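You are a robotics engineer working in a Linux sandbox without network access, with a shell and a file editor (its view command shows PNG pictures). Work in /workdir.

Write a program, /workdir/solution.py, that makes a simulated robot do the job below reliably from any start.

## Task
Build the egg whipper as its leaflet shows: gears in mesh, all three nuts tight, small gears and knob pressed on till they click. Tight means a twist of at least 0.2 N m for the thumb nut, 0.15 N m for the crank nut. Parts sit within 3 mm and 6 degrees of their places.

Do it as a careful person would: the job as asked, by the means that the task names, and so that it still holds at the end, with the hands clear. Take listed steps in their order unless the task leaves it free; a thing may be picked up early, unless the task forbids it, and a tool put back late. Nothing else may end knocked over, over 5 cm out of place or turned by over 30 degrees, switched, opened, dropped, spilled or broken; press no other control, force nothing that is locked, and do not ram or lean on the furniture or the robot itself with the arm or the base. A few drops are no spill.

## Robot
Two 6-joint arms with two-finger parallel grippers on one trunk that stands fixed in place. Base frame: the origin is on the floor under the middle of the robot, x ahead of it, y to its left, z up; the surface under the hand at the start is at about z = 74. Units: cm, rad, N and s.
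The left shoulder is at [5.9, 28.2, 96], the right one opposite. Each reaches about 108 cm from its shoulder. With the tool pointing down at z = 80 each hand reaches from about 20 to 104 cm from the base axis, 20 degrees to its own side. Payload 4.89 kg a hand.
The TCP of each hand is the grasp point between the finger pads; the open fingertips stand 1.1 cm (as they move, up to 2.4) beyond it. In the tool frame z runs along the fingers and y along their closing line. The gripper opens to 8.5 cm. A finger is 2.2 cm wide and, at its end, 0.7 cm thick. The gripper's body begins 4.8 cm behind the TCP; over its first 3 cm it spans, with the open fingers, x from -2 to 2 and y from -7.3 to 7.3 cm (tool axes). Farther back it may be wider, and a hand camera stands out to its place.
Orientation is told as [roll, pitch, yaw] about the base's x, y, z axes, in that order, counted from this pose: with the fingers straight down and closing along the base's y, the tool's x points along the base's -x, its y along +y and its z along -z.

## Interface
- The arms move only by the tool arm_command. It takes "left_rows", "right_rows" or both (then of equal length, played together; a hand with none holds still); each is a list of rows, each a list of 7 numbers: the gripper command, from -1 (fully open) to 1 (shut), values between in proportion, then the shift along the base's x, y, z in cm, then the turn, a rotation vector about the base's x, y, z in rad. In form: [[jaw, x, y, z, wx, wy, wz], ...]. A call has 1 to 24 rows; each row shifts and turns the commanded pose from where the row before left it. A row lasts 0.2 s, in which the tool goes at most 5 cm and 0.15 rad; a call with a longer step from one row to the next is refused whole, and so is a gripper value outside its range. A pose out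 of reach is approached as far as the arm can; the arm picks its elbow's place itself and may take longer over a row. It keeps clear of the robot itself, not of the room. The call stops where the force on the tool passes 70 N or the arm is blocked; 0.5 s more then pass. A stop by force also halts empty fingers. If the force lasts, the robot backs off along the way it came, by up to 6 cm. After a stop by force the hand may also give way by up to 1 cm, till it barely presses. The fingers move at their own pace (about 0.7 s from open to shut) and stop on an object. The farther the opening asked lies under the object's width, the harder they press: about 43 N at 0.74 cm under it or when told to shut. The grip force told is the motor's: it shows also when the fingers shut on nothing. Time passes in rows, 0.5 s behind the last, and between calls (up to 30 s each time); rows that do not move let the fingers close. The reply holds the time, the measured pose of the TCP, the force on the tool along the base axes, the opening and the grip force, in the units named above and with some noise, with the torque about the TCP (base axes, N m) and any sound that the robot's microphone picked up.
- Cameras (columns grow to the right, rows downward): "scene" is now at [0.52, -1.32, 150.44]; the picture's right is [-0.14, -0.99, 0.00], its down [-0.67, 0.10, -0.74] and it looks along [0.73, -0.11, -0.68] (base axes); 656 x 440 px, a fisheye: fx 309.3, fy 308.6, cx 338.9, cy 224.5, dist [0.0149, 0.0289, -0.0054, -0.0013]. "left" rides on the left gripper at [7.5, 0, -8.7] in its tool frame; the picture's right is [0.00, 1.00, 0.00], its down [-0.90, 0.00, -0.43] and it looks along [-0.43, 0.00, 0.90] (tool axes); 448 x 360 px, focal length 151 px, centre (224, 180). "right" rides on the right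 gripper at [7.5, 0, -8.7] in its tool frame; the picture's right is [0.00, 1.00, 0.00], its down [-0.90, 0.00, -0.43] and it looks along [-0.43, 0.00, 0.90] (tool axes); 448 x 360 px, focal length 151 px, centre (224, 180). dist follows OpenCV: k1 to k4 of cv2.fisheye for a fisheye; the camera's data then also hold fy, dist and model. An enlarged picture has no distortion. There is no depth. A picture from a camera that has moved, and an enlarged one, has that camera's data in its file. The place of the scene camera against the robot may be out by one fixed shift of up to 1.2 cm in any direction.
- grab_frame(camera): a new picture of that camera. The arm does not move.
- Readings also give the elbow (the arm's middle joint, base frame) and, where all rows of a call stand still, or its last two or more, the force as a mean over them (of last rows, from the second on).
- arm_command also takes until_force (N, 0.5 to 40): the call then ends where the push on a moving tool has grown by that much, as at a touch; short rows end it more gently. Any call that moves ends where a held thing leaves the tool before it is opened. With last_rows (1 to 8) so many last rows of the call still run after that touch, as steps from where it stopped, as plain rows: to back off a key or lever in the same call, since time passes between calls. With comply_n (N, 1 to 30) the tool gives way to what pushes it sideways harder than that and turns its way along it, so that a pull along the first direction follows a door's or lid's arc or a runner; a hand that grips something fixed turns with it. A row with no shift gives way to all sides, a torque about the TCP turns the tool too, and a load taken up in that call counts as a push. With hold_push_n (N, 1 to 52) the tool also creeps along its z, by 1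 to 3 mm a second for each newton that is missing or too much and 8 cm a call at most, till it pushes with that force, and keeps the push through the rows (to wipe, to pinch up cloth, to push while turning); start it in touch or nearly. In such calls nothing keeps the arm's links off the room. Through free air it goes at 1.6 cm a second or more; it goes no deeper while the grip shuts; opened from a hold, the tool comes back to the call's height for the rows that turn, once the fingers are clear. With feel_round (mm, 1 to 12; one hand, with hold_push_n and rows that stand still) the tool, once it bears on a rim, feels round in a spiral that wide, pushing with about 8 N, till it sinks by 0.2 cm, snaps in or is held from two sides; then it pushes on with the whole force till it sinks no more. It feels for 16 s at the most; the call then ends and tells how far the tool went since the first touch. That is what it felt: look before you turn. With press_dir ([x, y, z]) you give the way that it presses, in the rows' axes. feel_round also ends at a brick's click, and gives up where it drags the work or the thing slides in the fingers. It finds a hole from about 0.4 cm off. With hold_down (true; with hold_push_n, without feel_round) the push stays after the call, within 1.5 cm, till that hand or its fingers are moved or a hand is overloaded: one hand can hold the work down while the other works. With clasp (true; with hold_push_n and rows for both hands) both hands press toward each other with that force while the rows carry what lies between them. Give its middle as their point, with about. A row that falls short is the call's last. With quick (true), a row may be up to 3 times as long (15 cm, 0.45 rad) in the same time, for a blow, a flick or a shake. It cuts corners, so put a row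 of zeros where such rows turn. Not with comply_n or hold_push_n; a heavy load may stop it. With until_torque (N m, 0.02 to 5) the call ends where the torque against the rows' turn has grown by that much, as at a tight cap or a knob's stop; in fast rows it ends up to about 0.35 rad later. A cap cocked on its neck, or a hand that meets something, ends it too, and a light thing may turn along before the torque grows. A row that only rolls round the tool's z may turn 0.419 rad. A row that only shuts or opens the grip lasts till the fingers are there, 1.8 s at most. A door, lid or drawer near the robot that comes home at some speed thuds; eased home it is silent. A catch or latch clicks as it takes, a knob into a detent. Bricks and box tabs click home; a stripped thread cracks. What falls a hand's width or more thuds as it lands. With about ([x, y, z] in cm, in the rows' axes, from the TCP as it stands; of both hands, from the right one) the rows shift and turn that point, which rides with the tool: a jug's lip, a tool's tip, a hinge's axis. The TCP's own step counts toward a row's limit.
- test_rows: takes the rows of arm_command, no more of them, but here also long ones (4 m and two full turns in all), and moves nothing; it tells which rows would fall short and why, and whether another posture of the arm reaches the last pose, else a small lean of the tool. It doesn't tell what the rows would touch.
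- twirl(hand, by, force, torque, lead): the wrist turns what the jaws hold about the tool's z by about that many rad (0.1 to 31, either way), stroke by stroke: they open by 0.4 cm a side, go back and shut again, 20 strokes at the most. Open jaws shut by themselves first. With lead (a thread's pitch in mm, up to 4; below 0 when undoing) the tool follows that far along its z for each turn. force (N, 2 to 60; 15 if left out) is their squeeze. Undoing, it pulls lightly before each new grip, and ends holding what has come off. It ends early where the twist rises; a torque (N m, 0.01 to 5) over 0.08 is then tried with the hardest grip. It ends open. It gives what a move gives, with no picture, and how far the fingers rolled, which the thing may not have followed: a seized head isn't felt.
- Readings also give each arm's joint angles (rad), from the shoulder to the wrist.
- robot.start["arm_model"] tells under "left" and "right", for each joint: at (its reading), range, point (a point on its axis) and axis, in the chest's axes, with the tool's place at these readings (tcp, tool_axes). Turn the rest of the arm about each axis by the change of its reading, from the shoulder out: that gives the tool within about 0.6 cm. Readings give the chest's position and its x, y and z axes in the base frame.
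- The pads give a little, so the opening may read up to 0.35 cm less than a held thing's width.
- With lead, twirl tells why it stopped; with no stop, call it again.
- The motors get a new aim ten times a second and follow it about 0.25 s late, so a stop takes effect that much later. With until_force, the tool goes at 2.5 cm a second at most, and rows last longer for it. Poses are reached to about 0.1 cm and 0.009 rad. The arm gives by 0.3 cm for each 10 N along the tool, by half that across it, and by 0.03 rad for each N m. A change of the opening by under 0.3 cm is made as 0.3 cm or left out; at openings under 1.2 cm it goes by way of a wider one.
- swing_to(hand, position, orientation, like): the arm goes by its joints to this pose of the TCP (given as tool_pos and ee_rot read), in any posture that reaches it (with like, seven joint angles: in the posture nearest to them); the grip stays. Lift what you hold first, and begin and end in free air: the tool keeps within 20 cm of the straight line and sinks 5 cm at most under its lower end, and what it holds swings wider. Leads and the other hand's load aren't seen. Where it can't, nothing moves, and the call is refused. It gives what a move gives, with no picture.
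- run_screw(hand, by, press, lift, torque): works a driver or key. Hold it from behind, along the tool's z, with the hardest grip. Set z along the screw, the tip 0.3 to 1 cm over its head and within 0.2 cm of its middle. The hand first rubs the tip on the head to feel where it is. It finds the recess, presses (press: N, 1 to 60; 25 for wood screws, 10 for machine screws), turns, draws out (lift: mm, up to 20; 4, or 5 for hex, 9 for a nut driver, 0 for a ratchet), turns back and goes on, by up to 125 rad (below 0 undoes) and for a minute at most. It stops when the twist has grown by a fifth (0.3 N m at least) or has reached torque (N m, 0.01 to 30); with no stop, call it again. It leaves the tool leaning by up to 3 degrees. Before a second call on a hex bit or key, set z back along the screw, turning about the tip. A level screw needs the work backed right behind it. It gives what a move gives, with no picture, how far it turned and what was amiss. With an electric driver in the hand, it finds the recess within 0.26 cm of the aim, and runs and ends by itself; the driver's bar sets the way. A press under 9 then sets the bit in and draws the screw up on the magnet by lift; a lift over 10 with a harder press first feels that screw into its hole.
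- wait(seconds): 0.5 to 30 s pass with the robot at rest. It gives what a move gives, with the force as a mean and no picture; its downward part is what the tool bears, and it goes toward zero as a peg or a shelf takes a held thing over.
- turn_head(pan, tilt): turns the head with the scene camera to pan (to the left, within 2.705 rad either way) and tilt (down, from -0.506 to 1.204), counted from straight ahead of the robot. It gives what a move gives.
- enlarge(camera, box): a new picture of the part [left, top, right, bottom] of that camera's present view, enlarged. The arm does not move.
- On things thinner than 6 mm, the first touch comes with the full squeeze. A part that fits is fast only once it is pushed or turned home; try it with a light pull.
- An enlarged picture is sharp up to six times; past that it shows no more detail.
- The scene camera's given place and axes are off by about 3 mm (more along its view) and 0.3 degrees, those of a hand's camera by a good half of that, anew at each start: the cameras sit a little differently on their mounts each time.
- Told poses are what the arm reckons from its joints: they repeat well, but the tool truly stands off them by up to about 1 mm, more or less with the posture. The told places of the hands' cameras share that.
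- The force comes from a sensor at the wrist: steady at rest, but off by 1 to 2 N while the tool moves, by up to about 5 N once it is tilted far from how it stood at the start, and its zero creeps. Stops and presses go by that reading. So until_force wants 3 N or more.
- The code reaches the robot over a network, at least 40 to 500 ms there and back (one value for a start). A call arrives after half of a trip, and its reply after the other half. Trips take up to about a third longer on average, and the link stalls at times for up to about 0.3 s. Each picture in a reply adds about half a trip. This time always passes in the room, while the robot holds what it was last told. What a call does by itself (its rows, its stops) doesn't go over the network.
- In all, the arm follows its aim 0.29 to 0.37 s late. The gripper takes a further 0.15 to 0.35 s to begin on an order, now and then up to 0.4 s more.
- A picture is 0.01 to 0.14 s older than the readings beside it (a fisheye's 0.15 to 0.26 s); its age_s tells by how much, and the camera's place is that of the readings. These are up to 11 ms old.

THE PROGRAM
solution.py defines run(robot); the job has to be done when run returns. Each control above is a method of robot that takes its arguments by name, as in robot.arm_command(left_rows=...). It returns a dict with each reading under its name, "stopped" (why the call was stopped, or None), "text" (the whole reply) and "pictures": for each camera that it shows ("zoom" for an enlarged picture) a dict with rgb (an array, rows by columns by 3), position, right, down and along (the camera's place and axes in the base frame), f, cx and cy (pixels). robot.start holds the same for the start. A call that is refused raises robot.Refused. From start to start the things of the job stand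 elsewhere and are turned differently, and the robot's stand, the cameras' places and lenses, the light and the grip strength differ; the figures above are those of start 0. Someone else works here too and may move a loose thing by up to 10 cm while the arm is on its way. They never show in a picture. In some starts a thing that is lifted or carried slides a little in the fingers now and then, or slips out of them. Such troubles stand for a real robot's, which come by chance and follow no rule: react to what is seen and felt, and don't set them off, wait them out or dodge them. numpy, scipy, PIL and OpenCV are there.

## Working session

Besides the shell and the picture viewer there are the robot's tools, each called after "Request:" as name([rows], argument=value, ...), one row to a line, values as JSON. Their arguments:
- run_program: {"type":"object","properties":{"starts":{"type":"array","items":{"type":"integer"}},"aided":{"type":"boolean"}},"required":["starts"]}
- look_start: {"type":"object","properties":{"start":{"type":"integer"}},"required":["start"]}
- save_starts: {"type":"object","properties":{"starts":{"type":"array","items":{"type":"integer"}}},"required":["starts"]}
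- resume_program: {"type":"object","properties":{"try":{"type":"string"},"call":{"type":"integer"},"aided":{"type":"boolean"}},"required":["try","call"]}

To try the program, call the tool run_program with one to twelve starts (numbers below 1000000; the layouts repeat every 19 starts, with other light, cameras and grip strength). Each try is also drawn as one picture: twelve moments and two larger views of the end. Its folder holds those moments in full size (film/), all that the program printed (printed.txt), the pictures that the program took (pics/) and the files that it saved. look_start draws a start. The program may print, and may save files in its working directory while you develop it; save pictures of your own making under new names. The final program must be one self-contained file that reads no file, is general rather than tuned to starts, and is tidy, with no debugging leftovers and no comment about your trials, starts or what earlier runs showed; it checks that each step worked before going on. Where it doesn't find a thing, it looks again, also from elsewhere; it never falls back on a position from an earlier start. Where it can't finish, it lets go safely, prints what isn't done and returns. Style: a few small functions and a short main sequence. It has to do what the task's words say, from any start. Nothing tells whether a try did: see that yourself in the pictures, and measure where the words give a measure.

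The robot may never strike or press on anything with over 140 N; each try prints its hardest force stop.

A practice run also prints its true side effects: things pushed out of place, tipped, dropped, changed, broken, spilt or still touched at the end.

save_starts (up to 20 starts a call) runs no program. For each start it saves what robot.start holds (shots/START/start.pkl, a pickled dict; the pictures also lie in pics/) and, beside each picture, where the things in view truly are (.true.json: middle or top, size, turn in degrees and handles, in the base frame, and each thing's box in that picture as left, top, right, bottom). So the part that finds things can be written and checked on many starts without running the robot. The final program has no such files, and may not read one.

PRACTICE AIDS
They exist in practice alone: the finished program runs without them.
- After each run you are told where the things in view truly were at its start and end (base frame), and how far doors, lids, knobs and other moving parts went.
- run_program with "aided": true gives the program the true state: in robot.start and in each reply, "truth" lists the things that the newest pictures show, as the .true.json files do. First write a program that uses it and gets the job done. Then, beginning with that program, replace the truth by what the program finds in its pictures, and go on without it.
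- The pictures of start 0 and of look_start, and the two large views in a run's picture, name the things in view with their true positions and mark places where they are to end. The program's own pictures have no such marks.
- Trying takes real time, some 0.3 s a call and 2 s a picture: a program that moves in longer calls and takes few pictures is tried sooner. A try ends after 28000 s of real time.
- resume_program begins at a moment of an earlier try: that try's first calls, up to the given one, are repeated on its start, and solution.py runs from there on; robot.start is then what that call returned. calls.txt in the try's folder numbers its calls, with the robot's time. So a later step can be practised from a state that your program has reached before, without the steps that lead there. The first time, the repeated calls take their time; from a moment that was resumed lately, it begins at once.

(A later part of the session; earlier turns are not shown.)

```bash
cd /workdir; cat src/50_bench.py src/55_finding.py
```

```text
# ---------------------------------------------------------------- the bench and the way over it

TALLEST = 9.5       # of the loose things
# How far a route keeps from things at its start, on the way and at its goal: the first of these that can be had.
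MARGINS = [(2.0, 2.0, 2.0), (0.6, 2.0, 0.6), (0.0, 1.0, 0.0), (-0.7, 0.6, -0.7), (-3.0, 0.3, -0.7)]
TURNING_HAND = [drum(2.9, -1.2, 2.4), drum(4.5, -3.4, -1), drum(7.2, -8, -3.2), drum(9.5, -12, -8),
                drum(6, -18, -12), drum(18, -31, -18)]


@dataclass(eq=False)
class Thing:
    kind: Kind
    pose: np.ndarray
    mounted: bool = False
    handled: bool = False        # whether a hand left it at this pose

    @property
    def middle(self):
        return moved(self.pose, self.kind.middle[None])[0]

    @property
    def outline(self):
        return moved(self.pose, thinned(self.kind.edges, 16)[:, :3])

    def settle(self):
        """Take it that the thing has come to rest on the table, lying about as it was held."""
        rest = min(self.kind.rests, key=lambda rest: abs(rest - self.pose)[2, :3] @ (0.1, 0.1, 1))
        turn = yaw_of(self.pose @ inv(rest)) if abs(rest[2, 2]) > 0.7 else np.arctan2(self.pose[1, 2], self.pose[0, 2])
        middle, self.pose = self.middle, shift(z=TABLE) @ spin(turn) @ rest
        self.pose = shift(*(middle - self.middle)[:2]) @ self.pose


class Bench:
    """The robot, and what is known to stand on the table."""

    def __init__(self, robot):
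        self.robot, self.things, self.area = robot, [], None
        self.arms = [Arm(robot, "left"), Arm(robot, "right")]
        self.head_mount, self.first_view = shift(), None
        self.faults = []         # what is wrong with parts that are on for good
        self.dropped = set()     # the names of parts that have been dropped
        self.tried = []          # the grasps that have been tried in the present step

    def all(self, kind, mounted=False):
        return [thing for thing in self.things if thing.kind.name == kind.name and thing.mounted == mounted]

    def looks(self, kind):
        """What a loose thing of this kind is to be looked for as."""
        return TUMBLED[kind.name] if kind.name in self.dropped & TUMBLED.keys() else UPRIGHT[kind.name]

    def shelves(self):
        """The whipper's upper plates, as far as they are on: the solid body of each, and the middle of its top."""
        plates = [(plate.kind.blocks[0], plate.pose) for kind in (DECK, BRIDGE) for plate in self.all(kind, mounted=True)]
        return [(([slab], frame), moved(frame, array([[*slab[:2], slab[6]]]))[0]) for slab, frame in plates]

    def level(self, point):
        """How high above the table a thing lies that has this point in it."""
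        return max([0.0] + [top[2] - TABLE for (slab, frame), top in self.shelves()
                            if top[2] < point[2] and distance(moved(inv(frame), point[None]) * [1, 1, 0], slab)[0] < 1.0])

    def other(self, arm):
        return self.arms[arm is self.arms[0]]

    def bodies(self, near, reach, skip=None):
        """The solid bodies within reach of the points, but for the thing to skip and what the hands hold."""
        skipped = [skip] + [arm.load for arm in self.arms]
        return [(thing.kind.blocks, thing.pose) for thing in self.things if thing not in skipped
                and norm(near[..., :2] - thing.pose[:2, 3], axis=-1).min() < reach + thing.kind.radius]

    def hiding(self, thing, skip=None):
        """The bodies that may hide the thing from a hand's camera."""
        held = [(arm.load.kind.blocks, arm.tool @ arm.hold) for arm in self.arms if arm.load not in (None, thing)]
        return self.bodies(thing.pose[:3, 3], thing.kind.radius + 10, skip or thing) + held

    def gaps(self, arm, tools, opening, skip=None, carried=False, floor=0.0):
        """For each pose of the tool, how far each ball of the arm (and its load) keeps from the room and from under things."""
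        centres, radii = arm.body(tools, opening)
        if carried and arm.load:
            load = balls(arm.load.kind.blocks)
            centres, radii = np.concatenate([centres, moved(tools @ arm.hold, load[:, :3])], -2), np.r_[radii, load[:, 3]]
        gaps = np.minimum(centres[..., 2] - TABLE - floor, 99 if self.area is None else self.area[1, 0] - centres[..., 0])
        other = self.other(arm)
        for blocks, frame in self.bodies(centres, 8, skip) + ([(TURNING_HAND, other.tool)] if other.load else []):
            blocks = [[*one[:5], -99, one[6]] for one in blocks] if frame[2, 2] > 0.7 else blocks
            gaps = np.minimum(gaps, distance(moved(inv(frame), centres), blocks))
        return gaps - radii

    def clearance(self, arm, tools, floor=0.0):
        return self.gaps(arm, tools, arm.opening, carried=True, floor=floor).min(-1)

    def route(self, arm, goal):
        """The shortest of some plain routes that keeps clear of everything and passes over whatever may lie loose."""
        ends = array([arm.aim, goal])
        inward = unit((arm.shoulder - ends[:, :3, 3]) * [1, 1, 0])
        plans = [ends]
        for height, backs in itertools.product(TABLE + np.arange(13, 44, 3), itertools.product((0, 2.5, 7, 15), repeat=2)):
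            plans.append(np.r_[[ends[0]], pose(array(backs)[:, None] * inward + (height - ends[:, 2:3, 3]).clip(0) * UP) @ ends, [goal]])
        plans.sort(key=lambda plan: norm(np.diff(plan[:, :3, 3], axis=0), axis=1).sum())
        at_ends = np.maximum(self.clearance(arm, ends) - 0.15, (-9, -0.7))

        def clear(poses, margins):
            away = norm(poses[:, None, :2, 3] - ends[:, :2, 3], axis=2)
            needed = (np.minimum(margins[::2], at_ends) + 0.5 * away).min(1).clip(max=margins[1])
            return (self.clearance(arm, poses, ((TALLEST + 0.5 - needed) * (away.min(1) > 3))[:, None]) > needed).all()

        for margins, plan in itertools.product(MARGINS, plans):
            if arm.reaches(plan[1:-1], 1).all() and clear(plan, margins):
                legs = [leg for leg in zip(plan, plan[1:]) if norm(leg[1] - leg[0]) > 1e-6] or [ends]
                poses = np.concatenate([arm.between(*leg, step=1.5) for leg in legs])
                if arm.reaches(poses[:-1], 1).all() and clear(poses, margins):
                    return np.concatenate([arm.between(*leg) for leg in legs])
        raise NoWay(f"the {arm.side} arm finds no clear way")

    def travel(self, arm, goal, wary=0.0):
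        """Go to the goal; within the wary distance of it, go slowly and stop at a touch."""
        if not self.other(arm).load:
            self.park(self.other(arm))
        poses = self.route(arm, goal)
        far = len(np.trim_zeros(norm((poses - goal)[:, :3, 3], axis=1) >= wary, "b"))
        if far:
            arm.follow(poses[:far])
        if far < len(poses) and arm.follow(poses[far:], until_force=12)["stopped"]:
            raise Trouble(f"the {arm.side} hand was stopped on its way down")

    def park(self, arm):
        if norm(arm.aim - arm.rest) > 1:
            arm.follow(self.route(arm, arm.rest))

    def go_over(self, arm, tool, points, skip=None, line=UP, off=0.0):
        """Go to a clear pose near the tool's from which the camera sees the points, about this far off the line of sight."""
        middle = points.mean(0)
        above = (middle - moved(tool, CAMERA[None])[0]) * [1, 1, 0]
        steps = np.arange(-12, 12.1, 2.0)
        tools = pose(grid(steps, steps, [3, 5.5, 8, 10.5, 14, 19]) + above) @ tool
        eyes = moved(tools, CAMERA[None])[:, 0]
        costs = 1.2 * abs(norm(unit(eyes - middle) - line, axis=1) - off) + 0.02 * norm(eyes - middle, axis=1)
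        seen = moved(inv(tools @ CAMERA_SEAT), middle[None])[:, 0]
        good = arm.reaches(tools) & (abs(seen[:, :2]) < 0.9 * seen[:, 2:]).all(1)
        good[good] = self.clearance(arm, tools[good], TALLEST - 1) > 1.5 if good.any() else []
        if not good.any():
            raise NoWay(f"the {arm.side} camera cannot get a view")
        tools, eyes, costs = tools[good], eyes[good], costs[good]
        bodies = self.bodies(middle, 12, skip) + [(finger_blocks(arm.opening), tools)]
        if arm.load:
            bodies.append((arm.load.kind.blocks, tools @ arm.hold))
        self.travel(arm, tools[(costs - 2 * in_sight(eyes, points, bodies).mean(-1)).argmin()])
# ---------------------------------------------------------------- finding things

def overview(bench):
    """The whole table from the head's camera, with both arms out of the way."""
    for arm in bench.arms:
        bench.park(arm)
    bench.robot.turn_head(pan=0, tilt=0.8)
    boxes = [[u - 72, v - 72, u + 72, v + 72] for u in (338, 225, 455) for v in (275, 175)]
    pictures = [bench.robot.enlarge(camera="scene", box=box)["pictures"]["zoom"] for box in boxes]
    return View(mosaic(pictures), mount=bench.head_mount)


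def survey(view, area):
    """Everything that this view shows on the table."""
    things = []
    for kind in SEARCH_ORDER:
        margin = {RACK: [[0, 0], [0, -12]], EGG_TRAY: [[0, -12], [0, 0]]}.get(kind, 0)
        for _, frame in likely(view, kind, area + margin)[:1]:
            things.append(Thing(kind, frame))
            view.cover(kind.blocks[kind is RACK:], frame)
    return things


def likely(view, kind, area, rests=None):
    return [(score, frame) for score, frame in candidates(view, kind, area, 6, rests) if score > LEAST_SCORE.get(kind, 0.3)]


def square(centre, half):
    return centre[:2] + array([[-half], [half]])


def search_views(bench, tops):
    """Views to search, each with an area and a level: the head's, first where it has changed, then the hands'.

    Besides the table they cover the plates that have these tops.
    """
    view, on_tops = overview(bench), [(1, square(top, 11), top[2] - TABLE) for top in tops]
    for mask, area, level in [(view.changed_since(bench.first_view), bench.area + [[-2, -20], [0, 25]], 0), *on_tops, (1, bench.area, 0)]:
        view.limit(mask)
        yield view, area, level
    for place in [*tops, *grid((86, 62, 38), (14, -12, 40, -38), [TABLE])]:
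        arm, level = bench.arms[int(place[1] < 0)], place[2] - TABLE
        with suppress(NoWay):
            bench.go_over(arm, arm.unrolled(pose(place + (26 - level) * UP) @ DOWN), place[None])
            yield arm.look(place, 20), square(place, 11 if level else 19).clip(*bench.area), level


def leads(view, kind, area, level):
    """The places in a view that look most like the kind: the best for each of its rests, then the next best."""
    for _ in range(3):
        rated = [one for rest in shift(z=level) @ kind.rests for one in likely(view, kind, area, [rest])[:1]]
        for _, frame in sorted(rated, key=lambda one: -one[0]):
            view.cover(kind.blocks, frame)
            yield Thing(kind, frame)


def sightings(bench, kind):
    """Things that may be of this kind: those that are known, then those that a new search turns up."""
    yield from bench.all(kind)
    kind, offered = bench.looks(kind), []
    for view, area, level in search_views(bench, [top for _, top in bench.shelves() if kind.name in bench.dropped]):
        for thing in bench.things:
            if thing.mounted or thing.kind.grip:
                view.cover([one for one in thing.kind.blocks if thing.pose[2, 3] + one[6] > TABLE + level + 0.2], thing.pose)
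        for thing in leads(view, kind, area, level):
            if abs(bench.level(thing.middle) - level) < 0.1 and all(norm(thing.middle - middle) > 3 for middle in offered):
                offered.append(thing.middle)
                bench.things.append(thing)
                yield thing


def find(bench, kind, examine):
    """The first thing of this kind that stands up to a close look, and what that look gave."""
    for thing in sightings(bench, kind):
        result = examine(thing)
        if result:
            return thing, result
        bench.things.remove(thing)
    raise Trouble(f"the {kind.name} cannot be found")


def calibrate(bench, arm, base):
    """Learn how the hand's camera truly sits, from views of the base at several turns of the wrist."""
    middle, views, arm.mount = base.pose[:3, 3] + 5 * UP, [], shift()
    for yaw in (-2.2, -0.7, 0.8, 2.3):
        bench.travel(arm, arm.unrolled(shift(*middle[:2], TABLE + 24) @ DOWN) @ spin(yaw))
        views.append(arm.look(middle, 13))
    frame = next((frame for view in views for _, frame in likely(view, BASE, square(middle, 12))), None)
    if frame is None:
        return False
    singly = [refine([view], BASE, frame, (0.8, 0.8, 0.6, 0.003, 0.003, 0.05), [])[0] for view in views]
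    edges = [visible(view, BASE.edges, seen, [(BASE.blocks, seen)]) for view, seen in zip(views, singly)]
    spread = array([0.5, 0.5, 0.01, 0.002, 0.002, 0.05, 0.3, 0.3, 0.3, 0.006, 0.006, 0.006])

    def mount(x):
        return pose(CAMERA + x[6:9], x[9:]) @ pose(-CAMERA)

    def where(x, view):
        return view.tool @ inv(view.tool @ mount(x)) @ nudged(frame, x[:6])

    def misfits(x):
        gaps = [moved(where(x, view) - seen, thinned(BASE.edges, 12)[:, :3]) for view, seen in zip(views, singly)]
        return np.r_[np.ravel(gaps) / 0.1, x / spread]

    x = fit(views, edges, where, least_squares(misfits, np.zeros(12), loss="cauchy").x, spread, window=0.12)
    if min(borne_out(view, rows, where(x, view)) for view, rows in zip(views, edges)) < 0.68:
        return False
    arm.mount, base.pose = mount(x), nudged(frame, x[:6])
    return True


def take_stock(bench):
    """Find the parts, and set all three cameras right by the base."""
    def examine(base):
        seen = base.pose
        return all(calibrate(bench, arm, base) for arm in bench.arms) and list((base.pose - seen)[:2, 3])

    view = overview(bench)
    bench.first_view, bench.area = view.thumbnail(), table_extent(view)
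    bench.things = survey(view, bench.area)
    base, error = find(bench, BASE, examine)
    base.mounted = True
    if norm(error) < 2.5:
        bench.head_mount = shift(*error)
        for thing in bench.things:
            thing.pose = thing.pose if thing is base else bench.head_mount @ thing.pose


def resting_spread(kind):
    return array([0.2, 0.2, 0.1 + 8 * kind.lean, 0.004 + kind.lean, 0.004 + kind.lean, 0.08])


def guesses(bench, arm, thing, reach):
    """How a loose thing may lie within reach of where it is expected, the likeliest first: in any of its rests, or as left."""
    kind = bench.looks(thing.kind)
    wide = arm.look(thing.middle, kind.span + reach + 1)
    for other in bench.all(kind) + bench.all(kind, mounted=True) + bench.all(LEAFLET) * (kind.name in bench.dropped):
        if other is not thing:
            wide.cover(other.kind.blocks, other.pose)
    rated = []
    for rest in shift(z=bench.level(thing.middle)) @ kind.rests:
        for rank, (score, frame) in enumerate(candidates(wide, kind, square(thing.middle, reach + 1), 3, [rest])):
            guess = Thing(kind, frame)
            hidden = 1 - in_sight(wide.eye, guess.outline, bench.hiding(guess, thing)).mean()
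            rated.append((score - 0.08 * rank - 0.3 * hidden - 0.01 * norm(guess.middle - thing.middle), guess))
    rated.sort(key=lambda one: -one[0])
    as_left = [Thing(kind, thing.pose, handled=True)] * (thing.handled and reach < 5)
    return as_left + [guess for score, guess in rated[:6] if score > rated[0][0] - 0.3]


@dataclass
class Match:
    """A guess at how a thing lies, fitted to some views."""
    guess: Thing
    views: list
    merit: float = 0.0           # how much of the views it explains
    support: float = 1.0         # in the least favourable view


def match(bench, views, guess, skip, leaning=False):
    """Fit the guess to the views, as resting on the table or as leaning on something."""
    kind, bodies = guess.kind, bench.hiding(guess, skip)
    spread = resting_spread(kind) * ([3, 3, 1, 1, 1, 3] if abs(guess.pose[2, 2]) < 0.7 else 1)
    frame, support = refine(views, kind, guess.pose, (0.5, 0.5, 0.8, 0.35, 0.35, 0.25) if leaning else spread, bodies)
    result = Match(replace(guess, pose=frame), views)
    bonus = 0.1 * guess.handled + 0.12 * (frame[2, 2] > 0.7) - 0.15 * leaning
    for view in views:
        if len(views) > 1:
            frame, support = refine([view], kind, result.guess.pose, (0.06, 0.06, 0.06, 0.003, 0.003, 0.01), bodies)
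        edges = visible(view, kind.edges, frame, [(kind.blocks, frame)])
        shown, unhidden = (view.outline(placed(frame, some))[2].sum() for some in (edges, visible(view, edges, frame, bodies)))
        support *= min(2.2 * unhidden / max(shown, 1), 1)
        result.merit += shown * (2 * support - 1 + edge_score(view, edges, frame[None], 0.05)[0] + bonus)
        result.support = min(result.support, support)
    return result


def identify(bench, arm, thing, tool, options):
    """The best of the guesses about one place, if it is borne out from above and, in doubt, from one side as well."""
    def look_at(guess):
        return arm.look(guess.middle, guess.kind.span + 0.7)

    def ranked(matches, least):
        return sorted((one for one in matches if one.support > least), key=lambda one: -one.merit)

    place, dropped, matches = options[0], thing.kind.name in bench.dropped, []
    tool = pose(place.middle - thing.middle) @ tool
    if norm(place.middle - thing.middle) > 4:
        bench.go_over(arm, tool, place.outline, thing)
    for guess in options:
        views, reverse = [look_at(guess)], pose(guess.middle) @ spin(pi) @ pose(-guess.middle) @ guess.pose
        either_way = [guess] + [Thing(guess.kind, reverse)] * int(abs(reverse[2, 2]) < 0.7 and not guess.handled)
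        matches += [match(bench, views, one, thing) for one in either_way]
    matches = ranked(matches, 0.45)[:4]
    if matches and (dropped or matches[0].support < 0.8):
        bench.go_over(arm, tool, place.outline, thing, unit(matches[0].views[0].eye - place.middle), 0.5)
        pairs = [(one.views + [look_at(one.guess)], one.guess) for one in matches]
        matches = ranked([match(bench, views, guess, thing) for views, guess in pairs], 0.55)
        if dropped and not (matches and matches[0].support > 0.85):
            matches = ranked(matches + [match(bench, views, guess, thing, leaning=True) for views, guess in pairs], 0.55)
    return matches[0] if matches else None


def inspect(bench, arm, thing, tool):
    """Look down on a loose thing and measure it. Returns the view, or None if the thing is not about there."""
    for reach in (3.0, 12.0):
        bench.go_over(arm, tool, thing.outline, thing)
        options = guesses(bench, arm, thing, reach)
        while options:
            together = [guess for guess in options if norm(guess.middle - options[0].middle) < 4]
            options = [guess for guess in options if guess not in together]
            with suppress(NoWay):
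                found = identify(bench, arm, thing, tool, together)
                if found:
                    thing.pose = found.guess.pose
                    thing.kind = UPRIGHT[thing.kind.name] if thing.pose[2, 2] > 0.7 else found.guess.kind
                    return found.views[0]


def bare_places(bench, radius):
    """Places on the table with room for a thing of this radius, the roomiest first."""
    view = overview(bench)
    xs, ys = np.arange(30, 90, 0.5), np.arange(-50, 50, 0.5)
    places = grid(xs, ys, [TABLE])
    light = tint(view.rgb)[..., 0]
    smooth = abs(cv2.GaussianBlur(light, (0, 0), 1.5) - cv2.GaussianBlur(light, (0, 0), 5)) < 0.05
    bare = sample(view.likeness("bare") * smooth, view.project(places)) > 0.2
    for blocks, frame in bench.bodies(places, 0):
        bare &= distance(moved(inv(frame), places + 0.5 * UP), [one[:5] + [-99, 99] for one in blocks]) > 0.5
    room = 0.5 * cv2.distanceTransform(np.pad(bare.reshape(len(xs), -1), 1).astype("u1"), cv2.DIST_L2, 5)[1:-1, 1:-1].ravel()
    rated = [(rate, pose(place)) for rate, place in zip(room[room > radius + 1], places[room > radius + 1])]
    return [frame for _, frame in distinct(rated, 16, 6.0)] if rated else []
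```

```bash
cd /workdir; cat src/60_hands.py
```

```text
# ---------------------------------------------------------------- picking up and putting down

ANY_TURN = spin(np.arange(24) * pi / 12)
SLIDES = [(0.5, 0.1, 0.7, 0.01, 0.03, 0.03), (0.3, 0.4, 0.4, 0.15, 0.05, 0.01), (0.6, 0.3, 0.8, 0.05, 0.25, 0.1)]


def grasps(kind, frame, level):
    """The poses of the tool that would grip a thing that lies at this pose and level, one list for each slant."""
    grip = kind.grip
    point = moved(frame, array([grip.point]))[0]
    in_rack = frame[2, 3] > TABLE + 0.5 and point[2] > TABLE + RACK.height
    below = min(grip.below, point[2] - TABLE - (level or in_rack * RACK.height) - 0.15)
    plain = frame[2, 2] > 0.7 and not grip.loose
    if grip.lean:
        frames = frame @ spin(grip.yaws) @ pose(grip.point, (grip.lean, 0, 0))
    elif plain:
        frames = frame @ pose(grip.point) @ spin(grip.yaws)
    elif grip.loose or frame[2, 2] < -0.7:
        frames = pose(point) @ spin(np.arctan2(frame[1, 0], frame[0, 0]) + array(grip.yaws))
    else:
        frames = pose(point) @ spin(np.arctan2(frame[1, 2], frame[0, 2]) + array(ACROSS))
    for pitch, most in itertools.product(grip.pitches, grip.asides):
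        sine = np.sin(pitch)
        aside = most * np.clip(3.1 * sine, -1, 1)
        depth = (below - 1.1 * abs(sine) + aside * sine) / np.cos(pitch)
        tools = frames @ pose(turn=(0, pitch, 0)) @ DOWN @ shift(aside, 0, depth - fingertip(grip.width))
        if depth > 0:
            yield tools if plain else tools[gets_past(kind, frame, tools)]


def gets_past(kind, frame, tools):
    """Whether the open gripper gets down to each of the poses without meeting the thing itself."""
    hand, ways = gripper_balls(kind.grip.width + 1.3), pose(np.outer(np.arange(0, 7, 1.3), UP))[:, None] @ tools
    return (distance(moved(inv(frame) @ ways, hand[:, :3]), kind.blocks) - hand[:, 3]).min((0, 2)) > 0.3


def awkwardness(bench, arm, tools, opening, skip=None):
    """How tight each pose of the tool is for the arm; infinite where it cannot be taken."""
    able = arm.reaches(tools) & arm.reaches(shift(z=6) @ tools) & (tools[:, 2, 2] < -0.45)
    costs, tools = np.full(len(tools), np.inf), tools[able]
    if able.any():
        gaps = bench.gaps(arm, tools, opening, skip)
        tight = np.where(gaps.min(-1) > -0.1, np.log1p(np.exp(-gaps / 0.8).sum(-1)), np.inf)
        costs[able] = tight + 0.03 * arm.roll(tools) ** 2 + 2.5 * abs(1 + tools[:, 2, 2]) ** 0.5
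    return costs


def plan_grasp(bench, thing, seats, arms, upright=False, as_if=None):
    """The cost, arm and grasp that suit best both where the thing lies (or is taken to) and where it goes."""
    kind, frame, plans = (as_if or thing).kind, (as_if or thing).pose, []
    roofs = [body for body, _ in bench.shelves()]
    for arm, tools in itertools.product(arms, grasps(kind, frame, bench.level((as_if or thing).middle))):
        costs = awkwardness(bench, arm, tools, kind.grip.width + 1.3, thing) + 0.04 * abs(tools[:, 1, 3] - arm.shoulder[1])
        costs += 0.1 * norm((tools - arm.aim)[:, :3, :3], axis=(1, 2))
        costs += 2 * ~in_sight(moved(tools, CAMERA[None])[:, 0], moved(frame, array([kind.grip.point])), roofs)[:, 0]
        for tried in bench.tried:
            alike = (tools[:, :3, 1] @ tried[:3, 1]) ** 4 + (norm((tools - tried)[:, :3, :3], axis=(1, 2)) < 0.15)
            costs += alike * (norm((tools - tried)[:, :3, 3], axis=1) < 1.5)
        for i in np.argsort(costs)[:2]:
            there = shift(z=kind.grip.short) @ seats @ inv(frame) @ tools[i]
            if np.isfinite(costs[i]) and not (upright and there[0, 2, 2] > -0.998):
                plans.append((costs[i] + awkwardness(bench, arm, there, kind.grip.width + 0.8, thing).min(), arm, tools[i]))
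    return min((plan for plan in plans if np.isfinite(plan[0])), key=lambda plan: plan[0], default=None)


def best_seat(bench, arm, seats):
    """Of the seats, the one that the arm can best bring its load to."""
    tools = shift(z=arm.short()) @ seats @ inv(arm.hold)
    costs = awkwardness(bench, arm, tools, arm.opening + 0.8) + 0.2 * norm((tools - arm.aim)[:, :3, :3], axis=(1, 2))
    if not np.isfinite(costs).any():
        raise Trouble(f"the {arm.load.kind.name} cannot be brought there as it is held")
    return seats[costs.argmin()]


def feel_down(arm, depth, beyond=0.0, force=5.0, step=0.3):
    """Go down by the depth and beyond, until something is touched; returns whether the depth was reached.

    A touch that comes early may be a mere jump of the force reading, so it has to come twice.
    """
    goal = arm.aim[2, 3] - depth
    for _ in range(2):
        if not arm.lift(goal - beyond - arm.aim[2, 3], step, until_force=force)["stopped"] or arm.tool[2, 3] < goal + 0.25:
            return True
    return False


def check_hold(arm, spread=(0.02, 0.02, 0.02, 0.005, 0.01, 0.005)):
    """Measure how the load sits in the fingers; it may have slid, rocked or swung."""
    thing, kind = arm.load, arm.load.kind
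    if not arm.holds():
        raise Trouble(f"the {kind.name} is not in the fingers")
    thing.pose = arm.tool @ arm.hold
    view = arm.look(thing.middle, kind.span + 1.0)
    before = arm.tool @ arm.hold
    frame, support = refine([view], kind, before, spread, [], np.maximum(spread, (0.15, 0.1, 0.15, 0, 0, 0)), arm.tool)
    for slide in SLIDES:
        if support < 0.8:
            slid = refine([view], kind, before, slide, [], axes=arm.tool)
            frame, support = slid if slid[1] > support + 0.14 else (frame, support)
    if support > 0.45:
        thing.pose, arm.hold = frame, inv(arm.tool) @ frame
    elif kind is UPRIGHT[kind.name]:
        raise Trouble(f"the {kind.name} has shifted in the fingers")


def pick(bench, arm, thing, tool, views):
    """Take the thing up with the tool at this pose, after one more view of it from just above."""
    kind, grip = thing.kind, thing.kind.grip
    rise = kind.height - grip.point[2] if thing.pose[2, 2] > 0.7 else grip.width / 2
    hold, above = inv(tool) @ thing.pose, min(rise, 2.0) + grip.below + 0.8
    arm.jaw = 1 - 2 * min(grip.width + 1.4, WIDE_OPEN) / WIDE_OPEN
    bench.tried.append(tool)
    bench.travel(arm, shift(z=above + 1) @ tool, wary=4.5)
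    near = [arm.look(thing.middle, kind.span + 0.7)]
    frame, support = refine(views + near, kind, thing.pose, resting_spread(kind) / len(views + near), bench.hiding(thing))
    if support < 0.75 and views:
        alone = refine(near, kind, thing.pose, resting_spread(kind), bench.hiding(thing))
        frame, support = alone if alone[1] > support + 0.1 else (frame, support)
    if support < 0.45:
        raise Trouble(f"the {kind.name} has moved")
    thing.pose = frame
    arm.move(shift(z=above) @ frame @ inv(hold))
    if not feel_down(arm, above, step=0.4):
        arm.lift(above)
        raise Trouble(f"the fingers met something beside the {kind.name}")
    arm.open_to(0)
    arm.load, arm.hold, arm.source = thing, inv(arm.tool) @ thing.pose, thing.pose
    check_hold(arm, (0.04, 0.15, 0.06, 0.015, 0.01, 0.03))
    arm.lift(3.0, 0.7)
    if not arm.holds():
        raise Trouble(f"the {kind.name} has slid out of the grip")


def let_go(arm):
    """Open the fingers and draw them off."""
    thing = arm.load
    thing.pose, thing.handled = arm.tool @ arm.hold, True
    arm.open_to(thing.kind.grip.width + 1.0)
    arm.load = None
    arm.lift(3.0)
    return thing


def set_down(bench, arm, places):
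    """Stand or lay the load on the table at one of these poses."""
    check_hold(arm)
    place = best_seat(bench, arm, places)
    bench.travel(arm, shift(z=2.0) @ place @ inv(arm.hold), wary=4.5)
    check_hold(arm)
    arm.move(shift(z=1.5) @ place @ inv(arm.hold))
    feel_down(arm, 1.5, 1.5, step=0.2)
    let_go(arm).settle()


def look_over(bench, thing, seats, upright):
    """Inspect the thing with the arm that is likely to take it; returns that arm and its view, or None."""
    plan = plan_grasp(bench, thing, seats, bench.arms, upright) or plan_grasp(bench, thing, thing.pose[None], bench.arms)
    nearest = sorted(bench.arms, key=lambda arm: norm(thing.middle - arm.shoulder))
    plain = [(arm, arm.unrolled(pose(thing.middle, (0, -0.3, 0)) @ DOWN)) for arm in nearest]
    for arm, tool in ([plan[1:]] if plan else []) + plain:
        arm.jaw = 1 - 2 * min(thing.kind.grip.width + 1.4, WIDE_OPEN) / WIDE_OPEN
        with suppress(NoWay):
            view = inspect(bench, arm, thing, tool)
            return view and (arm, view)


def handier_places(bench, thing, seats, upright):
    """Poses on the table to which the thing can be brought, and from which it gets on better.

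    What lies head down is brought midway next, and what lies on its side is stood up. Where that
    cannot be done from here, the thing is first moved as it lies.
    """
    def passable(goals, kind=thing.kind, frame=thing.pose, upright=False):
        return plan_grasp(bench, thing, goals, bench.arms, upright, Thing(kind, frame))

    kind, turns, stands = thing.kind, ANY_TURN[::2], thing.pose[2, 2] > 0.7
    as_next = turns @ shift(*-kind.middle[:2])
    as_now = as_next if stands else turns @ shift(*-thing.middle[:2], -TABLE - bench.level(thing.middle)) @ thing.pose
    if thing.pose[2, 2] < -0.3:
        as_next = combined(turns, kind.midway @ (spin(ACROSS) if kind.period > pi else turns))
    places = bare_places(bench, max(min(kind.radius, kind.span), 0 if stands else kind.height / 2) + 2.0)
    places += [shift(*thing.middle[:2], TABLE)] * (thing.handled and not stands)
    places.sort(key=lambda place: norm(place[:2, 3] - (thing.middle + seats[0, :3, 3])[:2] / 2))
    places = (place for place in places if passable(place @ as_now) and passable(seats, UPRIGHT[kind.name], place, upright))
    places = list(itertools.islice(places, 4))
    if stands or not places or not kind.grip.loose and passable(combined(places, as_next)):
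        return combined(places, as_next)
    return array([frame for place in places for frame in place @ as_now if passable(place @ as_next, bench.looks(kind), frame)])


def hemmed_in(bench, thing):
    """Whether there is no room for a small thing's usual grip, or that grip has failed twice where it lies."""
    point = moved(thing.pose, array([thing.kind.grip.point]))
    failures = sum(norm(tool[:3, 3] + 2 * tool[:3, 2] - point) < 3 for tool in bench.tried)
    return thing.kind.radius < 7 and (failures > 1 or not plan_grasp(bench, thing, thing.pose[None], bench.arms))


def fetch(bench, kind, seats, upright):
    """Get a thing of this kind into a hand that can take it to one of the seats; returns that arm."""
    def plan_for(goals, upright=False):
        return plan_grasp(bench, thing, goals, [viewer], upright) or plan_grasp(bench, thing, goals, bench.arms, upright)

    for _ in range(6):
        thing, (viewer, view) = find(bench, kind, lambda thing: look_over(bench, thing, seats, upright))
        if hemmed_in(bench, thing):
            thing.kind = pinched(thing.kind)
        direct = thing.kind is kind and plan_for(seats, upright)
        places = [] if direct else handier_places(bench, thing, seats, upright)
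        plan = direct or len(places) and plan_for(places)
        if not plan:
            break
        _, arm, tool = plan
        pick(bench, arm, thing, tool, [view] if arm is viewer else [])
        if direct:
            return arm
        set_down(bench, arm, places)
    raise Trouble(f"the {kind.name} cannot be gripped where it lies")


def put_back(bench, arm):
    """Let go of the load where it was taken from, however it hangs in the fingers, or take note that it has fallen."""
    if arm.opening > 0.15 and norm(arm.tool @ arm.hold - arm.source) > 1.0:
        bench.travel(arm, shift(z=5) @ arm.source @ inv(arm.hold))
        feel_down(arm, 5)
    kept, thing = arm.holds(), let_go(arm)
    if not kept:
        thing.settle()
        thing.handled = False
        bench.dropped.add(thing.kind.name)


def free_hands(bench):
    """After trouble: put down what is still held, on a bare place if it has been carried off."""
    for arm in sorted(bench.arms, key=lambda arm: bool(arm.load)):
        arm.read(bench.robot.wait(seconds=0.5))
        arm.aim = arm.tool
        if arm.holds() and (arm.tool @ arm.hold)[2, 2] > 0.7 and norm(arm.tool @ arm.hold - arm.source) > 5:
            with suppress(Trouble):
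                set_down(bench, arm, combined(bare_places(bench, arm.load.kind.radius + 2.0), ANY_TURN[::3]))
        if arm.load:
            put_back(bench, arm)
```

```bash
cd /workdir; cat src/70_steps.py; cat tools/inject.py
```

```text
# ---------------------------------------------------------------- mounting a part

def remeasure(bench, view, part, spread, above=-1.0):
    """Measure a mounted part anew; a plate takes the whole assembly along. Returns whether it showed well."""
    frame, support = refine([view], part.kind, part.pose, spread, bench.hiding(part), above=above)
    if support > 0.5:
        shift_part(bench, part, frame)
    return support > 0.5


def shift_part(bench, part, frame):
    change = frame @ inv(part.pose)
    for thing in bench.things:
        if thing is part or thing.mounted and part.kind in PLATES:
            thing.pose = change @ thing.pose


def measure_assembly(bench, arm):
    """Measure where the whipper stands, by its topmost plate; returns whether it was about where it had been."""
    plate = next(thing for kind in PLATES for thing in bench.all(kind, mounted=True))
    kind, spread = plate.kind, (0.5, 0.5, 0.03, 0.002, 0.002, 0.06)
    if remeasure(bench, arm.look(plate.middle, kind.span), plate, spread):
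        return True
    view = arm.look(plate.middle, kind.span + 12)
    for _, frame in candidates(view, kind, square(plate.pose[:3, 3], 12), 1, [shift(z=plate.pose[2, 3] - TABLE)]):
        shift_part(bench, plate, shift(*frame[:2, 3], plate.pose[2, 3]) @ spin(yaw_of(frame)))
    return False


def sight(bench, arm, step, host):
    """Measure the assembly and then the host, from above the place where the load is to go."""
    for _ in range(3):
        seat = best_seat(bench, arm, step.seats(host))
        bench.go_over(arm, shift(z=step.entry) @ seat @ inv(arm.hold), moved(host.pose, step.marks))
        if measure_assembly(bench, arm):
            break
    else:
        raise Trouble("the whipper is not where it was")
    if host.kind is CRANK:
        turn_to_fit(arm.look(host.pose[:3, 3], CRANK.radius + 0.5), host, CRANK.edges, 0.3)
    points = moved(host.pose, step.marks)
    view = arm.look(points.mean(0), norm(points - points.mean(0), axis=1).max() + 1.2)
    spread = (0.25, 0.25, 0.03, 0.002, 0.002, 0.03 if host.kind is CRANK else 0.002)
    if not remeasure(bench, view, host, spread, step.marks[:, 2].min() - 2.5) and host.kind not in PLATES:
        raise Trouble(f"the {host.kind.name} does not show well")
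    if step.kind is CRANK:
        turn_to_fit(view, host, SQUARE_END, 0.04)


def turn_to_fit(view, thing, edges, blur):
    """Turn a thing about its own axis to where the edges fit the view best."""
    poses = thing.pose @ spin(np.arange(720) * pi / 360)
    thing.pose = poses[edge_score(view, edges, poses, blur).argmax()]


def meshed(bench, arm, seat):
    """The seat, turned so that a gear in the hand meets the gaps of its neighbour."""
    mates = bench.all(SMALL_GEAR, mounted=True)
    if arm.load.kind not in (SMALL_GEAR, LARGE_GEAR) or not mates:
        return seat
    mate, tooth = min(mates, key=lambda gear: norm((gear.pose - seat)[:2, 3])), arm.load.kind.period
    remeasure(bench, arm.look(mate.middle, 3), mate, (0.1, 0.1, 0.03, 0.002, 0.002, 0.27))
    bearing = np.arctan2(*(seat - mate.pose)[1::-1, 3])
    wanted = bearing + pi + tooth * (0.5 - (yaw_of(mate.pose) - bearing) / mate.kind.period)
    return seat @ spin(wrap(wanted - yaw_of(seat), tooth))


def line_up(arm, goal):
    """Bring the load to the goal by what the camera sees of it, in the smallest steps that the arm can make."""
    for attempt in range(5):
        check_hold(arm)
        turn = turn_of(goal @ inv(arm.load.pose))
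        turn = 0.009 * np.round(turn / 0.009) * (abs(turn) > 0.005 + 0.002 * attempt)
        target = nudged(arm.aim, np.r_[0, 0, 0, turn])
        way = (goal - target @ arm.hold)[:3, 3]
        way = 0.1 * np.round(way / 0.1) * (abs(way) > array([0.055, 0.055, 0.2]) + 0.005 * attempt)
        if not (way.any() or turn.any()):
            return
        arm.move(pose(way) @ target, 1.0)


def lower_into(arm, seat, step):
    """Lower the load into its seat; where it catches, push gently, then feel round. Returns whether it got there."""
    def height():
        return (arm.tool @ arm.hold - seat)[2, 3] - proud

    if arm.overreach() > 0.3:
        raise Trouble(f"the {step.kind.name} has ridden up in the fingers")
    proud = max(step.proud, arm.short())
    feel_down(arm, height(), 0.6, 6.0)
    for rows, feeling in ((14, {}), (2, {"feel_round": 3}), (2, {"feel_round": 3})):
        if height() > 0.3 and arm.holds():
            arm.follow([arm.aim] * rows, hold_push_n=8, press_dir=[0, 0, -1], **feeling)
    if not arm.holds():
        raise Trouble(f"the {step.kind.name} has left the fingers")
    if -0.5 < height() < 0.3:
        return True
    arm.lift(step.entry + 1 - proud - height(), 0.5)
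    return False


def insert(bench, arm, step, host):
    """Put the load into its seat on the host, and keep hold of it."""
    for _ in range(3):
        sight(bench, arm, step, host)
        seat = meshed(bench, arm, best_seat(bench, arm, step.seats(host)))
        above = shift(z=step.entry + 1) @ seat
        check_hold(arm)
        bench.travel(arm, above @ inv(arm.hold))
        line_up(arm, above)
        arm.sounds.clear()
        if lower_into(arm, seat, step):
            return
    raise Trouble(f"the {step.kind.name} does not go in")


def press(bench, arm, step):
    """Push the load on until it clicks."""
    for force in (30, 38):
        if "snap" not in arm.sounds:
            arm.lift(-1.8, 0.15, until_force=force)
    if "snap" not in arm.sounds:
        raise Trouble(f"the {arm.load.kind.name} does not click")


def screw(bench, arm, step, twist):
    """Run the nut in the fingers down its thread until it takes well over the twist; the hand follows it down."""
    seated, rolled = arm.aim[2, 3] + arm.overreach() - step.proud, 0.0
    for _ in range(6):
        reply = arm.twirl(31, torque=1.4 * twist, lead=THREAD_PITCH)
        rolled, why = rolled + reply.get("fingers rolled", 0), reply["stopped"] or ""
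        arm.open_to(step.kind.grip.width + 1.2)
        arm.lift(seated + step.proud * max(1 - rolled / THREAD_ROLL, 0) - arm.aim[2, 3])
        if "rose to the torque" in why or any(float(held) > 1.15 * twist for held in re.findall(r"([\d.]+) N m", why)):
            return
    bench.faults.append(f"the {step.kind.name} is not tight")


def tighten_thumb_nut(bench, arm, step):
    screw(bench, arm, step, 0.2)


def tighten_crank_nut(bench, arm, step):
    """The other hand stands in the crank's way while the nut is tightened; then the crank is turned as in the leaflet."""
    crank, other = bench.all(CRANK, mounted=True)[0], bench.other(arm)
    stop = pose((4.6, 0, 0.5), (0, pi / 3, 0)) @ spin(array(ACROSS)) @ DOWN @ shift(z=-fingertip(0))
    tools = combined(crank.pose @ ANY_TURN[2:-1], stop)
    costs = awkwardness(bench, other, tools, 0) + awkwardness(bench, other, tools @ shift(z=-9), 0)
    costs += 0.1 * abs(tools[:, 1, 3] - 24 * tools[:, 1, 2] - other.shoulder[1])
    if not np.isfinite(costs.min()):
        raise Trouble("the other hand cannot reach the crank")
    tool, other.jaw = tools[costs.argmin()], 1.0
    bench.travel(other, tool @ shift(z=-9))
    other.move(tool, 1.5)
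    screw(bench, arm, step, 0.15)
    with suppress(Trouble):
        other.move(tool @ shift(z=-9), 1.5)
        bench.park(other)
        wanted = yaw_of(bench.all(BASE, mounted=True)[0].pose) + CRANK_BEARING
        crank.pose = crank.pose @ spin(wanted - yaw_of(crank.pose))
        turn_gears(bench, arm, (np.arctan2(*-tool[1::-1, 2]) + 0.35 - wanted - 0.1) % (2 * pi) + 0.1)


def turn_gears(bench, arm, angle):
    """Turn the gears by the crank nut; teeth that catch on each other are freed by a short turn back."""
    at_nut, meshing = arm.aim, True
    for _ in range(6):
        angle -= arm.twirl(angle if meshing else -0.4).get("fingers rolled", angle)
        arm.lift(3.0)
        meshing = in_mesh(bench, arm)
        bench.travel(arm, shift(z=3.0) @ at_nut)
        arm.move(at_nut)
        if meshing and angle < 0.6:
            break
    if not meshing:
        bench.faults.append("the gears are not in mesh")


def in_mesh(bench, arm):
    """Look at the small gears: one that stands tooth on tooth with its neighbour leans away from its place."""
    gears = bench.all(SMALL_GEAR, mounted=True)
    bench.go_over(arm, arm.aim, np.vstack([gear.outline for gear in gears]))
    measure_assembly(bench, arm)
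    for gear in gears:
        view = arm.look(gear.middle, SMALL_GEAR.span + 1)
        frame, support = refine([view], SMALL_GEAR, gear.pose, (0.3, 0.3, 0.3, 0.15, 0.15, 0.27), bench.hiding(gear))
        if support > 0.6 and norm((frame - gear.pose)[:2] @ (0, 0, SMALL_GEAR.height, 1)) > 0.42:
            return False
    return True


def confirm(bench, arm, thing, step, host):
    """See that the part, let go of, sits where it should; in doubt, measure the assembly and look again from above.

    For a part that has clicked or been tightened, that is proof enough.
    """
    spread = (0.2, 0.2, 0.3, 0.03, 0.03 + step.droop / 4, 0.03 + step.droop / 4)
    for in_doubt in (False, True):
        if in_doubt:
            bench.go_over(arm, arm.aim, thing.outline, thing)
            measure_assembly(bench, arm)
        seat = step.seats(host)[0]
        seat = seat if thing.kind in PLATES else seat @ spin(yaw_of(thing.pose) - yaw_of(seat))
        view = arm.look(thing.middle, thing.kind.span + 1)
        frame, support = refine([view], thing.kind, seat @ pose(turn=(0, step.droop, 0)), spread, bench.hiding(thing), axes=seat)
        if support > 0.55 and norm((frame - seat)[:3, 3]) < 0.45:
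            thing.pose, thing.mounted = seat, True
            shift_part(bench, thing, shift(*frame[:2, 3], seat[2, 3]) @ spin(yaw_of(frame)))
            return
    if not step.finish:
        raise Trouble(f"the {thing.kind.name} does not sit in its place")
    thing.pose, thing.mounted = seat, True


# ---------------------------------------------------------------- the leaflet's steps

@dataclass
class Step:
    kind: Kind
    host: Kind                   # what it goes on
    place: tuple                 # where it ends, in the host's frame
    entry: float                 # how far above that place it first meets the host
    marks: np.ndarray            # the points of the host that it has to find its way over or into
    proud: float = 0.0           # how far above its place it comes to rest by itself
    finish: object = None        # what takes it the rest of the way
    which: int = 0               # which of the hosts
    droop: float = 0.0           # how far it sags about its y until it is screwed down

    def seats(self, host):
        turns = {DECK: ANY_TURN[:1], BRIDGE: ANY_TURN[:1], CRANK: ANY_TURN[::6]}.get(self.kind, ANY_TURN)
        return host.pose @ shift(*self.place) @ turns


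def rim(radius, z, *places):
    return np.vstack([ring(radius, z, *at, count=8)[:, :3] for at in places or [(0, 0)]])


THREAD_PITCH = 1.25              # mm
THREAD_ROLL = 38.0               # about how far a nut turns from the end of its thread to its seat
CRANK_BEARING = 3.4              # on the base: over its foot, and away from the funnel
STEPS = [
    Step(BOWL, BASE, (0, 0, 1.6), 12.8, rim(6, 2.3)),
    Step(DECK, BASE, (0, 0, 9.2), 5.2, rim(0.35, 14.4, *POSTS)),
    *(Step(BEATER, DECK, (*at, -5.95), 6.5, rim(1.54, 0.5, at)) for at in BEATER_HOLES),
    *(Step(SMALL_GEAR, BEATER, (0, 0, 7.3), 1.2, rim(1.3, 7.4), 0.1, press, which) for which in (0, 1)),
    Step(LARGE_GEAR, DECK, (*SHAFT, 0.5), 2.4, np.r_[rim(0.4, 2.1, SHAFT), rim(0.8, 0.5, FUNNEL_HOLE)]),
    *(Step(SLEEVE, BASE, (*at, 9.7), 4.7, rim(0.35, 14.4, at)) for at in POSTS),
    Step(BRIDGE, BASE, (0, 0, 12.4), 6.4, rim(0.35, 14.4, *POSTS)),
    *(Step(THUMB_NUT, BASE, (*at, 13.2), 1.2, rim(0.35, 14.4, at), 0.77, tighten_thumb_nut) for at in POSTS),
    Step(CRANK, LARGE_GEAR, (0, 0, 7.04), 2.05, rim(0.6, 8.0), droop=0.2),
    Step(CRANK_NUT, LARGE_GEAR, (0, 0, 8.04), 1.05, rim(0.3, 9.1), 0.6, tighten_crank_nut),
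    Step(KNOB, CRANK, (*CRANK_PIN, 1.0), 1.45, rim(0.9, 2.45, CRANK_PIN), 0.1, press),
    Step(FUNNEL, BRIDGE, (*FUNNEL_HOLE, -3.5), 4.3, rim(0.85, 0.8, FUNNEL_HOLE)),
    Step(STRAINER, FUNNEL, (0, 0, 5.8), 0.9, rim(2.6, 6.7))]


def mount(bench, step):
    host = bench.all(step.host, mounted=True)[step.which]
    arm = fetch(bench, step.kind, step.seats(host), upright=bool(step.finish))
    insert(bench, arm, step, host)
    if step.finish:
        step.finish(bench, arm, step)
    confirm(bench, arm, let_go(arm), step, host)
    bench.tried.clear()


def persist(bench, action, *details):
    """Do the action; after trouble, free the hands and try again. Returns whether it was done."""
    for attempt in range(10):
        try:
            if attempt:
                free_hands(bench)
            action(bench, *details)
            return True
        except (Trouble, bench.robot.Refused) as trouble:
            print(f"Trouble: {trouble}.")
    return False


def withdraw(bench):
    """Let go of whatever is still held, on the table or on what lies below it, and take both arms away."""
    with suppress(Trouble, bench.robot.Refused):
        free_hands(bench)
    for arm in sorted(bench.arms, key=lambda arm: not arm.load):
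        with suppress(Trouble, bench.robot.Refused):
            if arm.load:
                feel_down(arm, arm.tool[2, 3] - TABLE)
                let_go(arm)
            bench.park(arm)


def run(robot):
    bench, to_do = Bench(robot), list(STEPS)
    if persist(bench, take_stock):
        while to_do and persist(bench, mount, to_do[0]):
            to_do.pop(0)
    withdraw(bench)
    faults = bench.faults + [f"the {step.kind.name} is not mounted" for step in to_do]
    print(f"Not done: {', '.join(faults)}." if faults else "The egg whipper is built.")
# practice only: open the fingers at a random point of the carry
_P = {'small gear': .55, 'large gear': .5, 'beater': .3, 'thumb nut': .5, 'crank': .5, 'crank nut': .6, 'knob': .5, 'strainer': .5, 'funnel': .3, 'sleeve': .3, 'bridge': .25}
_INJ = dict(n=0, dice=None, seen=set())
_insert, _travel, _inspect = insert, Bench.travel, inspect
def _truth(b, kind, near):
    T = [t for t in b.robot.truth if t['name'] == _TRUE.get(kind.name, kind.name)]
    T.sort(key=lambda t: norm(array(t['centre'][:2]) - near[:2]))
    return [(t['centre'], t.get('tilt')) for t in T[:1]]
def inspect(b, arm, thing, tool):
    v = _inspect(b, arm, thing, tool)
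    if thing.kind.name in b.dropped: log('  INSPECT', thing.kind.name, v is not None, thing.pose[:3, 3], 'tilt %.0f' % np.degrees(np.arccos(thing.pose[2, 2].clip(-1, 1))), 'TRUE', _truth(b, thing.kind, thing.middle))
    return v
def insert(b, arm, step, host):
    d = _INJ['dice'] = _INJ['dice'] or np.random.default_rng(int(abs(b.things[0].pose[0, 3]) * 1e4))
    _INJ['n'] = int(d.choice([1, 2], p=[.75, .25])) if id(step) not in _INJ['seen'] and d.random() < _P.get(step.kind.name, 0) else 0
    _INJ['seen'].add(id(step)); _insert(b, arm, step, host)
def _trav(b, arm, goal, wary=0.0):
    if arm.load and _INJ['n']:
        _INJ['n'] -= 1
        if not _INJ['n']:
            b.park(b.other(arm)); poses = b.route(arm, goal); k = int(_INJ['dice'].integers(len(poses)))
            if k > 1: arm.follow(poses[:k - 1])
            arm.jaw = 1 - 2 * min(arm.load.kind.grip.width + 1, 8.5) / 8.5
            arm.follow(poses[max(k - 1, 0):k + 2]); log('DROP', 0, arm.load.kind.name, 'at', arm.aim[:3, 3], 'call', b.robot.n); arm.open_to(0)
            raise Trouble('dropped on purpose')
    _travel(b, arm, goal, wary)
Bench.travel = _trav
def persist(bench, action, *details):
    n0, t0 = bench.robot.n, bench.robot.t
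    for attempt in range(10):
        if bench.robot.n - n0 > 400: break
        try:
            if attempt: free_hands(bench)
            action(bench, *details)
            if attempt: log('RECOVERED', 0, 'x in %.0f s' % (bench.robot.t - t0))
            return True
        except (Trouble, bench.robot.Refused) as trouble:
            log(f"!! Trouble: {trouble}.")
    log('FAILED'); return False
```

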